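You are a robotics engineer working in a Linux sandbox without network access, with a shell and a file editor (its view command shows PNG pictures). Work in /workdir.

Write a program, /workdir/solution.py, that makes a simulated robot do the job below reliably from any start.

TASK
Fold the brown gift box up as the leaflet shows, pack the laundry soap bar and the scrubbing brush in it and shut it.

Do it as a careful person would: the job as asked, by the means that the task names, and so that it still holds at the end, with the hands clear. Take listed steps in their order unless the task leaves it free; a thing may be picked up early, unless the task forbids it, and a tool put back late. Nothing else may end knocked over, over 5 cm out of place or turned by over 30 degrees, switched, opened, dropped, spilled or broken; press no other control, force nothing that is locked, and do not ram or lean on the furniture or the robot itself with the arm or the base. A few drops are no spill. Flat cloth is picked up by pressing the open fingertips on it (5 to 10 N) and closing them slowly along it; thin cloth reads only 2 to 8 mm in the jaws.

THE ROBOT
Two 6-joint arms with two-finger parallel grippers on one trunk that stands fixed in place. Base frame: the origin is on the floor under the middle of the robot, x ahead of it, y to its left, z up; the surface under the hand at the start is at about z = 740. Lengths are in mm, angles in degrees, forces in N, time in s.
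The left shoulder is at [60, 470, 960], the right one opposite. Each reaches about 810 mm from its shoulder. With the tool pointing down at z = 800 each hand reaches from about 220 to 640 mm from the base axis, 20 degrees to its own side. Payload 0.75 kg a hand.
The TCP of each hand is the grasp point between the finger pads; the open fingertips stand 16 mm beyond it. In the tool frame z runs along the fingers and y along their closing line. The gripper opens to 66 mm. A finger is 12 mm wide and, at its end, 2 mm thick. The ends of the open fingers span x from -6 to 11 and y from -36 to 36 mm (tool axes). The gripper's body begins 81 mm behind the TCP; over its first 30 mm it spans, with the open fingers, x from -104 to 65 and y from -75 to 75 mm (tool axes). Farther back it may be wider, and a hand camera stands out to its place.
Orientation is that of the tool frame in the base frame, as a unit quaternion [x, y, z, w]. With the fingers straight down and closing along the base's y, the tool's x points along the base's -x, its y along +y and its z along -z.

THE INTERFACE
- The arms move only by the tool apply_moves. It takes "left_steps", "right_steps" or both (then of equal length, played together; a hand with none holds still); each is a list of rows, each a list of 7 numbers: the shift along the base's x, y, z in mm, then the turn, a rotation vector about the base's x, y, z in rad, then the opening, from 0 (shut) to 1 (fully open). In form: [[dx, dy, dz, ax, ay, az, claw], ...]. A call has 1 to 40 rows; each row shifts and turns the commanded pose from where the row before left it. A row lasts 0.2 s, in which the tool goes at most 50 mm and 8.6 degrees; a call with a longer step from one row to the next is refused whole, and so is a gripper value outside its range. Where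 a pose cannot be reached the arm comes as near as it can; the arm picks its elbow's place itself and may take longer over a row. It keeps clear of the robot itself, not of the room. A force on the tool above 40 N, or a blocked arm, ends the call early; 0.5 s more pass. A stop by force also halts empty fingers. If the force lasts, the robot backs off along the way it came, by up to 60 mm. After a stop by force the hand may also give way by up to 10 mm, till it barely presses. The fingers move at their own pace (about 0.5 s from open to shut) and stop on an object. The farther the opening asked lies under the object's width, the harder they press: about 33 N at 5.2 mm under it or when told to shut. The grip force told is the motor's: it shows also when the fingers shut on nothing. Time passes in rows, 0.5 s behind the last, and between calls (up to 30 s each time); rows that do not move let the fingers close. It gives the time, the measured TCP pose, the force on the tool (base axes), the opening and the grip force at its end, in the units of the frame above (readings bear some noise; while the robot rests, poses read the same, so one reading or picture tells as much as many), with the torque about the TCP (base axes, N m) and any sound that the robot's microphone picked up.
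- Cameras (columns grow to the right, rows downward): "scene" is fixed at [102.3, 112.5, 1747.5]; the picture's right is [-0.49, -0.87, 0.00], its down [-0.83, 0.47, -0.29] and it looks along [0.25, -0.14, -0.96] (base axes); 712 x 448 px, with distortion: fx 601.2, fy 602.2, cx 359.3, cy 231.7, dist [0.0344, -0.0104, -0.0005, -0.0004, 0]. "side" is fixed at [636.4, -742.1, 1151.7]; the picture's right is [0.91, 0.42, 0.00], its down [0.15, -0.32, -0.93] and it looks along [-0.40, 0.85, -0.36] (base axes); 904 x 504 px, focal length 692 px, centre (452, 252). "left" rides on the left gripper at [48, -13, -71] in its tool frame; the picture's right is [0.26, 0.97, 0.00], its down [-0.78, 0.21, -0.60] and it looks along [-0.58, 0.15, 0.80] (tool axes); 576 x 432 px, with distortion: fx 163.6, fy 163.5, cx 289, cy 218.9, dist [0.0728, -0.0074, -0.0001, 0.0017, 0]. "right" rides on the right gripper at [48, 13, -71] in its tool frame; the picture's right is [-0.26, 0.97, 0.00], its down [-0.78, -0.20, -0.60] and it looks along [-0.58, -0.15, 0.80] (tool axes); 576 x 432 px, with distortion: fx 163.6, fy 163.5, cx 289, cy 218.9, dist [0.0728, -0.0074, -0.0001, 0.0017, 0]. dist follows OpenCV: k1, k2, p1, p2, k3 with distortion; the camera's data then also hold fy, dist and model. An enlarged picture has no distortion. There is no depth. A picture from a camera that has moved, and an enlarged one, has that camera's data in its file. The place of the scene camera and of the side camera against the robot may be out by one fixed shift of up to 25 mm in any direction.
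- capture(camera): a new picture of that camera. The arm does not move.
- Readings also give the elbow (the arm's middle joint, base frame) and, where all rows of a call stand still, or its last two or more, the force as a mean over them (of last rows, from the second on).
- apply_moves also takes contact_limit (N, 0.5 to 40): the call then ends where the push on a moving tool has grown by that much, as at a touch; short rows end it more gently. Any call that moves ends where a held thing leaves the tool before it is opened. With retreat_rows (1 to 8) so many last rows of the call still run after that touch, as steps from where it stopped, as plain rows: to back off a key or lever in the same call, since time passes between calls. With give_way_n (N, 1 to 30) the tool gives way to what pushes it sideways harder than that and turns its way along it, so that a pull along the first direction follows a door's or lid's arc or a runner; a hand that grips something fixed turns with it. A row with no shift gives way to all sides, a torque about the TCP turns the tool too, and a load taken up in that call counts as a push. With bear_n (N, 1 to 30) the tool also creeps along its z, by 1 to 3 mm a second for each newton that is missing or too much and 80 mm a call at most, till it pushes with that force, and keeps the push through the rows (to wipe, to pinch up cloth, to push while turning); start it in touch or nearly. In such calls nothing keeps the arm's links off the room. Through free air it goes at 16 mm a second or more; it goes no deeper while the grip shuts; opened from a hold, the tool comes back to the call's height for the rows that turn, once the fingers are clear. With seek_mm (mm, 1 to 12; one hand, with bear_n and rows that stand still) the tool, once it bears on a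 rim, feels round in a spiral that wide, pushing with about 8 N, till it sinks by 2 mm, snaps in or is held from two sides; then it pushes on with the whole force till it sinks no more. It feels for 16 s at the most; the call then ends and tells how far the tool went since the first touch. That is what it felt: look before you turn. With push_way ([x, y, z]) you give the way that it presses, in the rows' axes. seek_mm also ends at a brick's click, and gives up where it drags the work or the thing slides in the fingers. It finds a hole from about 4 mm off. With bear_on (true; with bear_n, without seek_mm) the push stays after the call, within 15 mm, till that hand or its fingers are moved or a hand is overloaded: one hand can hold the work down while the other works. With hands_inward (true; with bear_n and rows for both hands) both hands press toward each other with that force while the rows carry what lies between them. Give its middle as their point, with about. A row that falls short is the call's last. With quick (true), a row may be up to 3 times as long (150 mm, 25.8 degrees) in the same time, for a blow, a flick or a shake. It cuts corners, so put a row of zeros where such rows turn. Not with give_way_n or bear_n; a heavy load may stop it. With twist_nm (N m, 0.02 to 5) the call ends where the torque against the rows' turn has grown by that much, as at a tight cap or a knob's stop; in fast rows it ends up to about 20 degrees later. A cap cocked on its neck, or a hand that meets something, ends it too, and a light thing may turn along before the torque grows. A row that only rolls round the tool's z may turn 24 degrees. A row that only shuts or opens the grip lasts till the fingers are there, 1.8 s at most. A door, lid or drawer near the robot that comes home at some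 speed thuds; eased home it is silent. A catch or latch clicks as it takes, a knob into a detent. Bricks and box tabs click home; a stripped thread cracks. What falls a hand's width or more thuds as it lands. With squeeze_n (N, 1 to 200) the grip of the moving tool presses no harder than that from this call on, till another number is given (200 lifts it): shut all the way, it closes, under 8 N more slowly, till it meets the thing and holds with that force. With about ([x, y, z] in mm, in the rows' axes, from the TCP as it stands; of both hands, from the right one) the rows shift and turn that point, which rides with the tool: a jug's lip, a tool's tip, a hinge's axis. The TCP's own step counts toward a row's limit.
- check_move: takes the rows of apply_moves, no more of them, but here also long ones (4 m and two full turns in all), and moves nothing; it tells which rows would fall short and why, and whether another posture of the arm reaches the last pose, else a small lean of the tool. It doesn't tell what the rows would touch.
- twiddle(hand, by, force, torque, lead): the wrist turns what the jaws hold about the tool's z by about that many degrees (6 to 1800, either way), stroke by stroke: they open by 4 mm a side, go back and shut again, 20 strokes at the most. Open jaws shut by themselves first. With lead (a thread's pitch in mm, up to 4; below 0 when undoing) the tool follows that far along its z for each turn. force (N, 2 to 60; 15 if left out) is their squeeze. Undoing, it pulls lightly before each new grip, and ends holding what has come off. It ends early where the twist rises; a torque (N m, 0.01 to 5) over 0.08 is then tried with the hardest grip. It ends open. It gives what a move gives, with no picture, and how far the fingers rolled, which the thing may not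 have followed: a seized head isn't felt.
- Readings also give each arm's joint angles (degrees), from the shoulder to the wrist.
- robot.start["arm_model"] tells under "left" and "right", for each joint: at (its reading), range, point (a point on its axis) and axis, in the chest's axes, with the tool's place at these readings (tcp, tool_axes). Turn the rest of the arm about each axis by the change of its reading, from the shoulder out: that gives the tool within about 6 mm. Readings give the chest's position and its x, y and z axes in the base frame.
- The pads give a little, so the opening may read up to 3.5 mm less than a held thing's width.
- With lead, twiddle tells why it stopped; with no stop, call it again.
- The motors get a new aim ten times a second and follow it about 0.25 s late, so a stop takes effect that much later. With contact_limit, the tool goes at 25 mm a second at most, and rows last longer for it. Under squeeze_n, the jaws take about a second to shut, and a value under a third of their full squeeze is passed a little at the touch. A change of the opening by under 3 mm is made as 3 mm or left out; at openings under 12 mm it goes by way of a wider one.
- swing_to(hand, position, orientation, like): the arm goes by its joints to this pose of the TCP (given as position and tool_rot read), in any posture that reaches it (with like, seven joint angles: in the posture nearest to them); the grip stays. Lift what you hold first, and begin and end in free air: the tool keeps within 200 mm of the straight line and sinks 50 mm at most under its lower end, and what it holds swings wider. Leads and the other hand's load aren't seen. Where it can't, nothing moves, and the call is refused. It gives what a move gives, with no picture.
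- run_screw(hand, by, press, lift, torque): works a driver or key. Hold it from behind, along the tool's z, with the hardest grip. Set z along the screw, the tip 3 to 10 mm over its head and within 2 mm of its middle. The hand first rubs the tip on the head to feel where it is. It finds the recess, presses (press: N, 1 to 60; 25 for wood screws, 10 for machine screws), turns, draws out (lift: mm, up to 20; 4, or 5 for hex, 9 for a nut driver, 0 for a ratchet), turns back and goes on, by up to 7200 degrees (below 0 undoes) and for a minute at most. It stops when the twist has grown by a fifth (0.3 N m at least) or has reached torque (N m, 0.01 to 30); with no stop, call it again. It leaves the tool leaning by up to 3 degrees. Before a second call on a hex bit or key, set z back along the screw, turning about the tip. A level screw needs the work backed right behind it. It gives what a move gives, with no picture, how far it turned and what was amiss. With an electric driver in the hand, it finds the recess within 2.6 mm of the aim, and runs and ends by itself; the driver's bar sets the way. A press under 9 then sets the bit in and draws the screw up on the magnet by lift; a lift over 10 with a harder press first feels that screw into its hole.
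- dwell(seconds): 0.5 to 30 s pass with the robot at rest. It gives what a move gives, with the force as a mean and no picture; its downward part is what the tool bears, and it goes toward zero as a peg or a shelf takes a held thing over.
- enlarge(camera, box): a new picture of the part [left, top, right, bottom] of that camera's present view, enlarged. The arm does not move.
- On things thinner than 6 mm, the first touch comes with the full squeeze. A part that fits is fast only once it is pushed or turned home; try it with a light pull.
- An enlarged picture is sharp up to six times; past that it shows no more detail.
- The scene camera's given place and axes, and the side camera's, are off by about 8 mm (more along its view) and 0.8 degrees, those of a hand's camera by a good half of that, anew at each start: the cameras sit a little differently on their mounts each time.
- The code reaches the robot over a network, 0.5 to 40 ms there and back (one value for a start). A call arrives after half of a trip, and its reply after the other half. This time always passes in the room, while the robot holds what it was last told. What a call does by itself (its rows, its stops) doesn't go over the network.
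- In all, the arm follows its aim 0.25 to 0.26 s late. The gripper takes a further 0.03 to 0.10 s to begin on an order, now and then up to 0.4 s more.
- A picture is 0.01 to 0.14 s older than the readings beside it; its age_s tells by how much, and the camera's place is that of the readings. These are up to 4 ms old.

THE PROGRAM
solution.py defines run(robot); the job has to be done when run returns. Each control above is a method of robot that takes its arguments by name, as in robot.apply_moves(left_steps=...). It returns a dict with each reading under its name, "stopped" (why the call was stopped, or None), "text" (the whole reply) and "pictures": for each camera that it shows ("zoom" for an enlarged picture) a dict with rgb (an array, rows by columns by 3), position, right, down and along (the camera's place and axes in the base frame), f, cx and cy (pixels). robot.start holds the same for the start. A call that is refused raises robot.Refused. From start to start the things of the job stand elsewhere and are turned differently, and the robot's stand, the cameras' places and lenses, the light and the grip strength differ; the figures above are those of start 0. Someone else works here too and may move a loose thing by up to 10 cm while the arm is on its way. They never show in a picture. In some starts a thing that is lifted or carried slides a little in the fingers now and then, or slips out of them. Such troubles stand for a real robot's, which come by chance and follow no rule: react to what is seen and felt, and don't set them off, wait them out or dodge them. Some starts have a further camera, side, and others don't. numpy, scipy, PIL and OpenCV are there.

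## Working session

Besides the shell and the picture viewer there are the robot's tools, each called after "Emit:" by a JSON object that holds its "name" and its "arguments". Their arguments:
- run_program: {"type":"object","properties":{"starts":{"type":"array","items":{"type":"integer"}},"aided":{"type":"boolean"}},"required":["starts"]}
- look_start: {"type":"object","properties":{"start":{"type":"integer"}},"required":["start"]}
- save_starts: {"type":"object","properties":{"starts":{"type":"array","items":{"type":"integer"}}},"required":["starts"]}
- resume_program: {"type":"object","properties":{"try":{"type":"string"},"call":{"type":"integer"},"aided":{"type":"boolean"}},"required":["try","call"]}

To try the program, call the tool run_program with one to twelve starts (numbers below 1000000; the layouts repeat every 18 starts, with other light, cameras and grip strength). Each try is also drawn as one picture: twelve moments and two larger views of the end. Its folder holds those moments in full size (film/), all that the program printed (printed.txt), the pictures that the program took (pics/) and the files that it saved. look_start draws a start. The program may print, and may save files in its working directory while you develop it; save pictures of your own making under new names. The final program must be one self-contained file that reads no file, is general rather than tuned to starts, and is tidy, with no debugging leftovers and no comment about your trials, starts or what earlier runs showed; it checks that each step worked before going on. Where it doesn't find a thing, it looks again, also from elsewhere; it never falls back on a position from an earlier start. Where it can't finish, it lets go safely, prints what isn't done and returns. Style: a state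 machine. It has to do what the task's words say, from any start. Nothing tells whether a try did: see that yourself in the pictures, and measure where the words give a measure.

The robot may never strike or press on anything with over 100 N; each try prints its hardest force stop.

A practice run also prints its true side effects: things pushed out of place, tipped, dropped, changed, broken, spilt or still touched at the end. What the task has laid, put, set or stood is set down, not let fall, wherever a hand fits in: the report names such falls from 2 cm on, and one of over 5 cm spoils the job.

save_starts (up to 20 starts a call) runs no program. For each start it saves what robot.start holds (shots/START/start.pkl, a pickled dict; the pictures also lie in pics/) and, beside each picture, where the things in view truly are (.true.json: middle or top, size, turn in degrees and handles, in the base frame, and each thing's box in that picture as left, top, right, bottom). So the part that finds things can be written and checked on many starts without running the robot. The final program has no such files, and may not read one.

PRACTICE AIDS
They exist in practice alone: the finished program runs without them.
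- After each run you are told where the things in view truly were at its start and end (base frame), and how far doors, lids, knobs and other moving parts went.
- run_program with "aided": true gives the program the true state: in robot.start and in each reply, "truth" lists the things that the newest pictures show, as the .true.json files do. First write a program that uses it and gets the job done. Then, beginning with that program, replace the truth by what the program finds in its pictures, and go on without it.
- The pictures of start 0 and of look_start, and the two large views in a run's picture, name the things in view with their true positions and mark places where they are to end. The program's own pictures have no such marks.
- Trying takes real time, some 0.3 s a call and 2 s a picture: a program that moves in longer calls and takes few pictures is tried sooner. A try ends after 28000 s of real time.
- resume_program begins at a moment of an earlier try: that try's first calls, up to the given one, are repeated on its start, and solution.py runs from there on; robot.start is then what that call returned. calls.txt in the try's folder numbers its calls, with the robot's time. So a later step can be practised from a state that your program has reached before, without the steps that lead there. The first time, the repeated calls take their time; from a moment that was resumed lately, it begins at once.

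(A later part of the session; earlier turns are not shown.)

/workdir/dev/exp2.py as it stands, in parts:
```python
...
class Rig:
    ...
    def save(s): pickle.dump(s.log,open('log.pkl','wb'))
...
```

View /workdir/runs/089_start181/film.png

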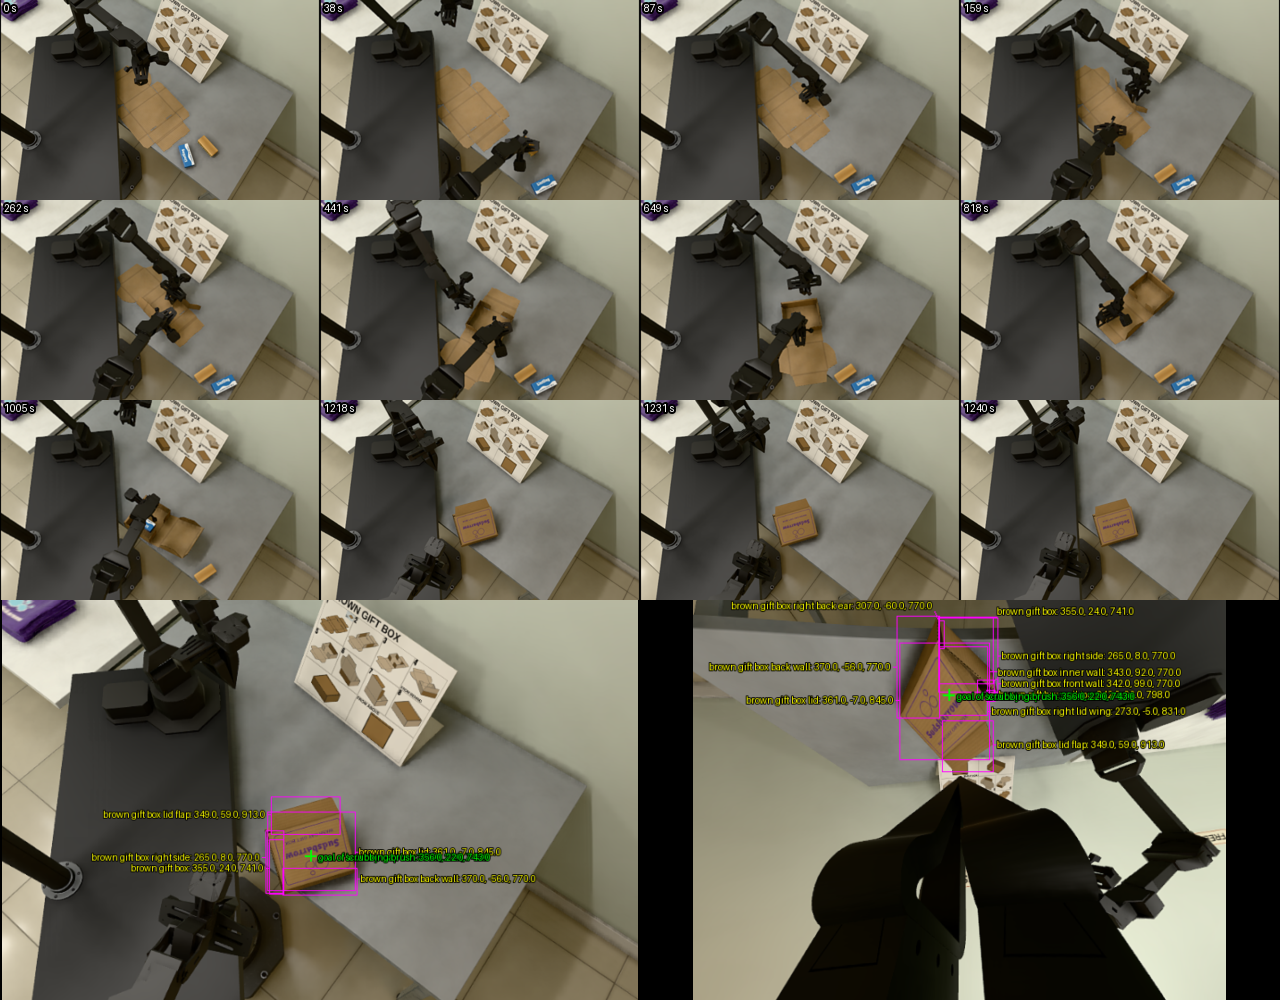

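```bash
cd /workdir && ls runs/089_start181/pics/*.png | tail -70 | head -42 | xargs -n1 basename | tr '\n' ' '; echo; grep -n "^class " src/m5_skills.py; sed -n '/^class ShutLid/,$p' src/m5_skills.py
```

```text
758_left.png 759_right.png 760_zoom.png 763_right.png 766_right.png 773_right.png 780_left.png 781_right.png 782_zoom.png 785_right.png 787_right.png 793_right.png 799_left.png 800_right.png 801_zoom.png 804_left.png 811_left.png 812_right.png 813_zoom.png 817_left.png 822_right.png 828_left.png 841_left.png 842_right.png 843_zoom.png 845_left.png 851_right.png 859_left.png 873_left.png 874_right.png 875_zoom.png 878_left.png 884_right.png 890_left.png 905_left.png 906_right.png 907_zoom.png 910_right.png 911_zoom.png 912_left.png 916_left.png 917_right.png 
10:class Hinge:
49:class Step:
89:class Grip:
98:class Nick(Step):
183:class Fold(Step):
247:class StandSide(Fold):
256:class RaiseFront(Fold):
276:class TuckEar(Step):
376:class SeatTabs(Step):
399:class RollOver(Step):
529:class RaiseBack(Step):
602:class ShutLid(Step):
class ShutLid(Step):
    """One hand pushes the lid over and bears on it. The other holds the box at first, and then turns the flap in.

    Only the flap's spring against the inner wall keeps the lid shut, so it is bent no further than it has to be.
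    """
    name = "lid"
    touched = ["lid", "lid flap"]
    result = {"back wall": 90.0, "lid": 90.0, "lid flap": 90.0}
    CREASE = np.array([0.0, 76.5, 58.7])
    POISED, ENTERED = 153.0, 163.5  # directions of the lid
    # The y and z of the tucking fingertips, their push along y and z, and the push on the lid along y and z.
    STROKE = [(-90, 82, 1.5, -0.5, -1, -2), (-80, 75, 3, -1, -3, -3), (-70, 72, 4, 0, -4, -4), (-61, 70, 5, 0, -5, -5)]

    def __init__(self, angles):
        self.angles, self.hinge, ways = angles, hinge_of("back wall"), []
        self.creased = angles["lid"] > 15
        self.unpinned = np.clip(92 + angles["lid"], 133, 143)
        self.start = min(angles["back wall"] + angles["lid"], self.unpinned - 5)
        self.upright = np.clip(92 + angles["lid"] if self.creased else 100 + 1.6 * max(0, angles["lid"]), self.start + 5, self.unpinned)
        turns = np.linspace(self.start, self.POISED, 5)[1:]
        overhang = max(edge_of(name, angles)[1] for name in self.touched)
        for offset, (lean, rot) in itertools.product((-36, -18, 0, 18, 36), tool_turns((15, 26, 34, 42), 30, 30)):
            on_flap = max(0, 95 - self.start - angles["lid flap"] - slant(rot, -Y)) * (not self.creased)
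            if slant(rot, -Y) > max(33 - self.start, -10) and on_flap < 20:
                grip = Grip(0, offset, rot, slant(rot, -Y))
                outside = self.on_lid(grip, self.start)
                outside = outside.shifted(Y * (24 + max(0, overhang - outside.tip()[1])))
                keys = [outside.shifted(Z * 60), outside, *(self.on_lid(grip, a) for a in turns)]
                cost = (lean / 55) ** 2 + abs(offset) / 90 + max(0, 42 - self.start - grip.lean) / 15 + on_flap / 12
                ways.append(Way(cost, keys, grip))
        self.work = Choice(ways, [(1, angles), *enumerate(map(self.stage, turns), 2)], self.touched)
        holds, least = [], 1 + 1.3 * (self.unpinned - 133)
        for x, (lean, rot) in itertools.product((-36, -18, 0, 18, 36), tool_turns((26, 32, 38, 44), 20, 30)):
            if least < slant(rot, Y) < least + 15:
                erect = turn(X, -slant(rot, Y)) @ rot
                waiting, tucking = (corner_at(np.array([x, y, z]), erect, Y) for y, z in ((-122, 105), self.STROKE[-1][:2]))
                holds.append(Way((lean / 55) ** 2, [waiting, corner_at(RIDGE + (x, -2, 0), rot, -Z), tucking], RIDGE + X * x))
        self.anchors = Choice(holds, [(0, self.stage(self.POISED)), (1, self.stage(self.unpinned))], FRONT)

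    def stage(self, direction):
        """The creases when the lid points this way. The back wall comes upright before the lid bends much further."""
        back = np.interp(direction, (self.start, self.upright), (self.angles["back wall"], 90))
        return {**self.angles, "back wall": back, "lid": direction - back}

    def on_lid(self, grip, direction):
        """At first the lid's edge rests on the flank of the fingers; then their tips bear on its face.

        A lid that is creased already is pushed low down at first, so that its wings do not come down behind the box.
        Once the box stands free the tips slip toward the crease, or else they would drag it along.
        """
        slope = max(90 - grip.lean, direction)
        edge = panel_frames(self.stage(direction))["lid"]((grip.offset, PANELS["lid flap"].at + BOARD / 2, 0))
        if self.creased:
            depth = np.interp(direction, (self.upright - 1, self.upright + 3, self.POISED), (115, 38, 50))
        else:
            depth = np.interp(direction, (self.unpinned - 3, self.POISED), (24, 50))
        return corner_at(edge - self.hinge.radial(slope) * depth, grip.rot, self.hinge.radial(slope + 90))

    def before_flap(self, hold, y, z):
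        """The pose in which the tucking fingertips, with their flank upright, reach in to this y and z."""
        return hold.keys[2].shifted(np.array([0, y, z]) - (0, *self.STROKE[-1][:2]))

    def anchor_cost(self, way, spots):
        return ((spots[:, 0] - way.style.offset) / 24) ** 2

    def direction(self, job, plan):
        """Where the lid points, as the fingers on it tell."""
        _, y, z = job.world.box.inverse()(job.rig.pose(plan.hand).tip()) - self.CREASE
        return np.degrees(np.arctan2(z, y)) % 360 + 2

    def bearing(self, job, direction):
        """The pose that takes the lid on from where it was poised to this direction."""
        poised, pose = self.poised
        box = job.world.box
        tip = self.CREASE + turn(self.hinge.axis, direction - poised) @ (box.inverse()(pose.tip()) - self.CREASE)
        return tip_at(box(tip - self.hinge.radial(direction) * 0.3 * max(0, direction - poised)), pose.rot)

    def swing_over(self, job, plan):
        rig, hand, other, grip = job.rig, plan.hand, OTHER[plan.hand], plan.way.style
        rig.go(other, plan.anchor.keys[1].shifted(Z * 40).seen_from(job.world.box))
        rig.press_on(other, plan.anchor.keys[1].seen_from(job.world.box), -14 * Z)
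        box = job.glance(hand, slid=3.0)
        rig.go(hand, plan.way.keys[1].seen_from(box), step=25)
        rig.settle(hand, within=3, tries=1)
        directions = np.union1d(np.linspace(self.start, self.unpinned + 3, 14), (self.upright - 1, self.upright + 3))
        rig.go(hand, *(self.on_lid(grip, a).seen_from(box) for a in directions), step=20)
        job.note("over")
        if rig.effort(hand) @ box.rot @ (0, -1, -1) > 12.5:
            self.jammed(job, plan)
        here = rig.pose(other).opened(0)
        rig.go(other, here, here.shifted(Z * 8), here.shifted(box.rot @ (0, -40, 30)), plan.anchor.keys[0].seen_from(box), step=14)
        rig.go(hand, *(self.on_lid(grip, a).seen_from(box) for a in np.linspace(self.unpinned + 3, self.POISED, 3)[1:]), step=8)
        job.note("down")

    def jammed(self, job, plan):
        """Lets the lid come up again. A wing that leans outward has come down on the side."""
        job.rig.go(plan.hand, *(self.on_lid(plan.way.style, a).seen_from(job.world.box) for a in (130, 120, 110, 100)), step=12)
        job.expect({f"{wing} splayed": 1 for wing in WINGS})
        raise Trouble("the wings do not go in")

    def poise(self, job, plan):
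        rig, other = job.rig, OTHER[plan.hand]
        if self.direction(job, plan) < self.POISED - 12:
            self.jammed(job, plan)
        rig.settle(other, within=2, tries=1)
        job.expect({"back wall": 90.0}, doubt=1.5)
        job.expect({"lid": self.direction(job, plan) - 90}, doubt=3.0)
        before, box = job.world.box, job.glance(other, slid=6.0)
        if np.linalg.norm(box.origin - before.origin) > 16:
            raise Trouble("the box has slid away from under the hand")
        self.poised = self.direction(job, plan), rig.pose(plan.hand)
        rig.go(other, self.before_flap(plan.anchor, -106, 94).seen_from(box), step=14)
        rig.settle(other, within=2, tries=1)
        job.note(f"poised {self.poised[0]:.0f}")

    def stops(self, job, plan):
        """The flap is turned in under the poised lid. Then the lid comes down, and a flap that sticks is turned further."""
        box, other = job.world.box, OTHER[plan.hand]

        def stop(direction, y, z, *push):
            return {other: (self.before_flap(plan.anchor, y, z).seen_from(box), box.rot @ (0, *push[:2])),
                    plan.hand: (self.bearing(job, direction), box.rot @ (0, *push[2:]))}

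        yield from (stop(self.POISED, *row) for row in self.STROKE)
        y, z, *push = self.STROKE[-1]
        for _ in range(3):
            if self.reach(job, plan) < y - 2.5:
                yield stop(self.POISED, y, z, *push)
        further = 0.0
        for _ in range(8):
            if (before := self.direction(job, plan)) > self.ENTERED:
                return
            goal = max(before, self.POISED - 2) + 3.5
            yield stop(goal, np.interp(goal, (161, 167), (y + further, y - 6)), z, *push)
            further = min(5.0, further + 2.5 * (self.direction(job, plan) < before + 1))

    def reach(self, job, plan):
        """The y to which the tucking fingertips have come."""
        pose = job.rig.pose(OTHER[plan.hand]).seen_from(job.world.box.inverse())
        return (pose.tip() + SHUT_CORNERS @ pose.rot.T)[:, 1].max()

    def tuck_flap(self, job, plan):
        rig, other = job.rig, OTHER[plan.hand]
        for _ in range(3):
            self.poise(job, plan)
            rig.follow(self.stops(job, plan), most=5, step=8, note=job.note)
            entered = self.direction(job, plan) > self.ENTERED - 1.5 and self.reach(job, plan) > -73
            if not entered:
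                rig.go(plan.hand, self.bearing(job, self.POISED - 3), step=8)
            box = job.world.box
            rig.go(other, rig.pose(other).opened(0).shifted(box.rot @ (0, -14, 4)), plan.anchor.keys[0].seen_from(box), step=12)
            job.note("let go")
            if entered:
                return
        raise Trouble("the flap did not go in")

    def press_home(self, job, plan):
        rig, hand = job.rig, plan.hand
        rig.follow(({hand: (self.bearing(job, a), -4 * Z)} for a in (173, 180)), most=3, step=8, note=job.note)
        for _ in range(5):
            if rig.effort(hand)[2] < -14:
                break
            rig.push(hand, -Z * 5)
            job.note("down")
        rig.lift_off(hand, HOVER - 20)

    def perform(self, job, plan):
        for phase in (self.swing_over, self.tuck_flap, self.press_home):
            phase(job, plan)


def lying(spots, angles):
    """Those spots that lie well within a panel that is flat on the table."""
    frames = panel_frames(angles)
    flat = [PANELS[name].outline for name, frame in frames.items() if frame.rot[2, 2] > cosd(4)]
    return [spot for spot in spots if any(cuboid_distance(spot[:2], o.min(0), o.max(0)) < -8 for o in flat)]
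```

```bash
cd /workdir && cat src/m8_states.py
```

```text
# ---------------------------------------------------------------- the state machine

class State(enum.Enum):
    LOOK = "find the box, the soap bar and the brush"
    CLEAR = "make room for the work"
    SIDES = "raise the sides"
    EARS = "turn the ears in"
    FRONT = "roll the front wall over the ears and lock its tabs"
    LID_EDGES = "fold the lid's wings and flap"
    BACK = "raise the back wall"
    PACK = "pack the soap bar and the brush"
    SHUT = "shut the lid"
    CHECK = "see that the lid stays shut"
    DONE = "end"
    RECOVER = "draw the hands back and look again"
    GIVE_UP = "let go and tell what is not done"


AGENDA = list(State)[:list(State).index(State.DONE) + 1]
STAGE_OF = dict(zip(AGENDA[2:], STAGES))


class Machine:
    """Goes through the agenda. Each turn does one step and looks at its outcome; a trouble leads by way of RECOVER."""
    MOST_TURNS = 30
    MOST_TROUBLES = 10

    def __init__(self, job):
        self.job, self.state, self.task = job, State.LOOK, State.LOOK
        self.turns, self.troubles = collections.Counter(), collections.Counter()
        self.last_trouble = None

    def onward(self):
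        return AGENDA[AGENDA.index(self.state) + 1]

    def look(self):
        if not self.job.world:
            self.job.first_look()
        views = self.job.survey(wide=True)
        self.job.see_room(views)
        self.job.see_things(views, SIZES)
        self.job.look_for_missing()
        return self.onward()

    def clear(self):
        return self.state if self.troubles[self.state] < 4 and self.job.clear_away(250) else self.onward()

    def work(self):
        return self.onward() if self.job.advance(STAGE_OF[self.state]) else self.state

    def check(self):
        self.job.rig.wait(5)
        self.job.survey()
        return State.SHUT if lid_steps(self.job.world.angles) else self.onward()

    def recover(self):
        self.job.withdraw()
        self.job.survey()
        self.job.look_for_missing()
        return self.task

    def turn(self):
        """Handles the present state, and returns the next."""
        handlers = {State.LOOK: self.look, State.CLEAR: self.clear, State.CHECK: self.check, State.RECOVER: self.recover}
        if self.state is not State.RECOVER:
            self.task = self.state
        self.turns[self.task] += 1
        if self.turns[self.task] > self.MOST_TURNS or self.troubles[self.task] > self.MOST_TROUBLES:
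            return State.GIVE_UP
        try:
            return handlers.get(self.state, self.work)()
        except (Trouble, ValueError, LookupError) as trouble:
            self.note_trouble(trouble)
            return State.RECOVER if self.job.world else State.LOOK

    def note_trouble(self, trouble):
        self.troubles[self.task] += 1
        self.last_trouble = trouble

    def give_up(self):
        try:
            self.job.withdraw()
        except Trouble as trouble:
            print(f"The hands could not be drawn back: {trouble}")
        left = "; ".join(state.value for state in AGENDA[AGENDA.index(self.task):-1])
        print(f"Not done: {left}. Last trouble: {self.last_trouble or 'the steps had no effect'}")

    def run(self):
        while self.state not in (State.DONE, State.GIVE_UP):
            self.state = self.turn()
        if self.state is State.GIVE_UP:
            self.give_up()
        else:
            print("The box is folded, packed and shut.")


def run(robot):
    Machine(Job(robot)).run()
```

```bash
cd /workdir && python3 - <<'E'
from PIL import Image, ImageDraw
names="799_left 800_right 801_zoom 804_left 811_left 812_right 813_zoom 817_left 822_right 828_left 841_left 842_right 843_zoom 845_left 851_right 859_left 873_left 874_right 875_zoom 878_left 884_right 890_left 905_left 906_right 907_zoom 910_right 911_zoom 912_left 916_left 917_right".split()
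for k in range(2):
    sub=names[k*15:(k+1)*15]
    W,H=400,300
    im=Image.new('RGB',(W*4,H*4))
    for i,n in enumerate(sub):
        p=Image.open(f'runs/089_start181/pics/{n}.png').convert('RGB'); p.thumbnail((W,H))
        ImageDraw.Draw(p).text((3,3),n,fill=(255,255,0))
        im.paste(p,((i%4)*W,(i//4)*H))
    im.save(f'/tmp/m181_{k}.png')
E
sed -n 745,815p runs/089_start181/calls.txt | awk '{printf "%s %s %s; ", $1,$2,$4}'
```

```text
745 1038.7 enlarge; 746 1044.4 apply_moves; 747 1045.2 apply_moves; 748 1045.2 capture; 749 1046.4 apply_moves; 750 1047.9 apply_moves; 751 1051.1 apply_moves; 752 1051.8 apply_moves; 753 1053.6 apply_moves; 754 1056.3 apply_moves; 755 1056.4 capture; 756 1056.4 capture; 757 1056.5 enlarge; 758 1063.0 apply_moves; 759 1063.7 apply_moves; 760 1063.7 capture; 761 1064.8 apply_moves; 762 1065.7 apply_moves; 763 1066.8 apply_moves; 764 1067.6 apply_moves; 765 1067.6 capture; 766 1068.8 apply_moves; 767 1074.8 apply_moves; 768 1076.9 apply_moves; 769 1078.7 apply_moves; 770 1079.5 apply_moves; 771 1079.5 capture; 772 1080.5 apply_moves; 773 1081.7 apply_moves; 774 1082.6 apply_moves; 775 1083.6 apply_moves; 776 1084.3 apply_moves; 777 1085.2 apply_moves; 778 1086.2 apply_moves; 779 1088.1 apply_moves; 780 1089.3 apply_moves; 781 1090.2 apply_moves; 782 1092.3 apply_moves; 783 1097.2 apply_moves; 784 1097.2 capture; 785 1097.2 capture; 786 1097.3 enlarge; 787 1108.1 apply_moves; 788 1108.2 capture; 789 1109.3 apply_moves; 790 1110.2 apply_moves; 791 1111.1 apply_moves; 792 1111.9 apply_moves; 793 1112.6 apply_moves; 794 1112.6 capture; 795 1113.8 apply_moves; 796 1114.6 apply_moves; 797 1118.9 apply_moves; 798 1121.3 apply_moves; 799 1122.6 apply_moves; 800 1123.3 apply_moves; 801 1123.4 capture; 802 1124.6 apply_moves; 803 1125.7 apply_moves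; 804 1126.7 apply_moves; 805 1127.6 apply_moves; 806 1128.5 apply_moves; 807 1129.5 apply_moves; 808 1130.4 apply_moves; 809 1132.4 apply_moves; 810 1133.5 apply_moves; 811 1134.4 apply_moves; 812 1135.2 apply_moves; 813 1137.4 apply_moves; 814 1143.2 apply_moves; 815 1143.2 capture; 
```

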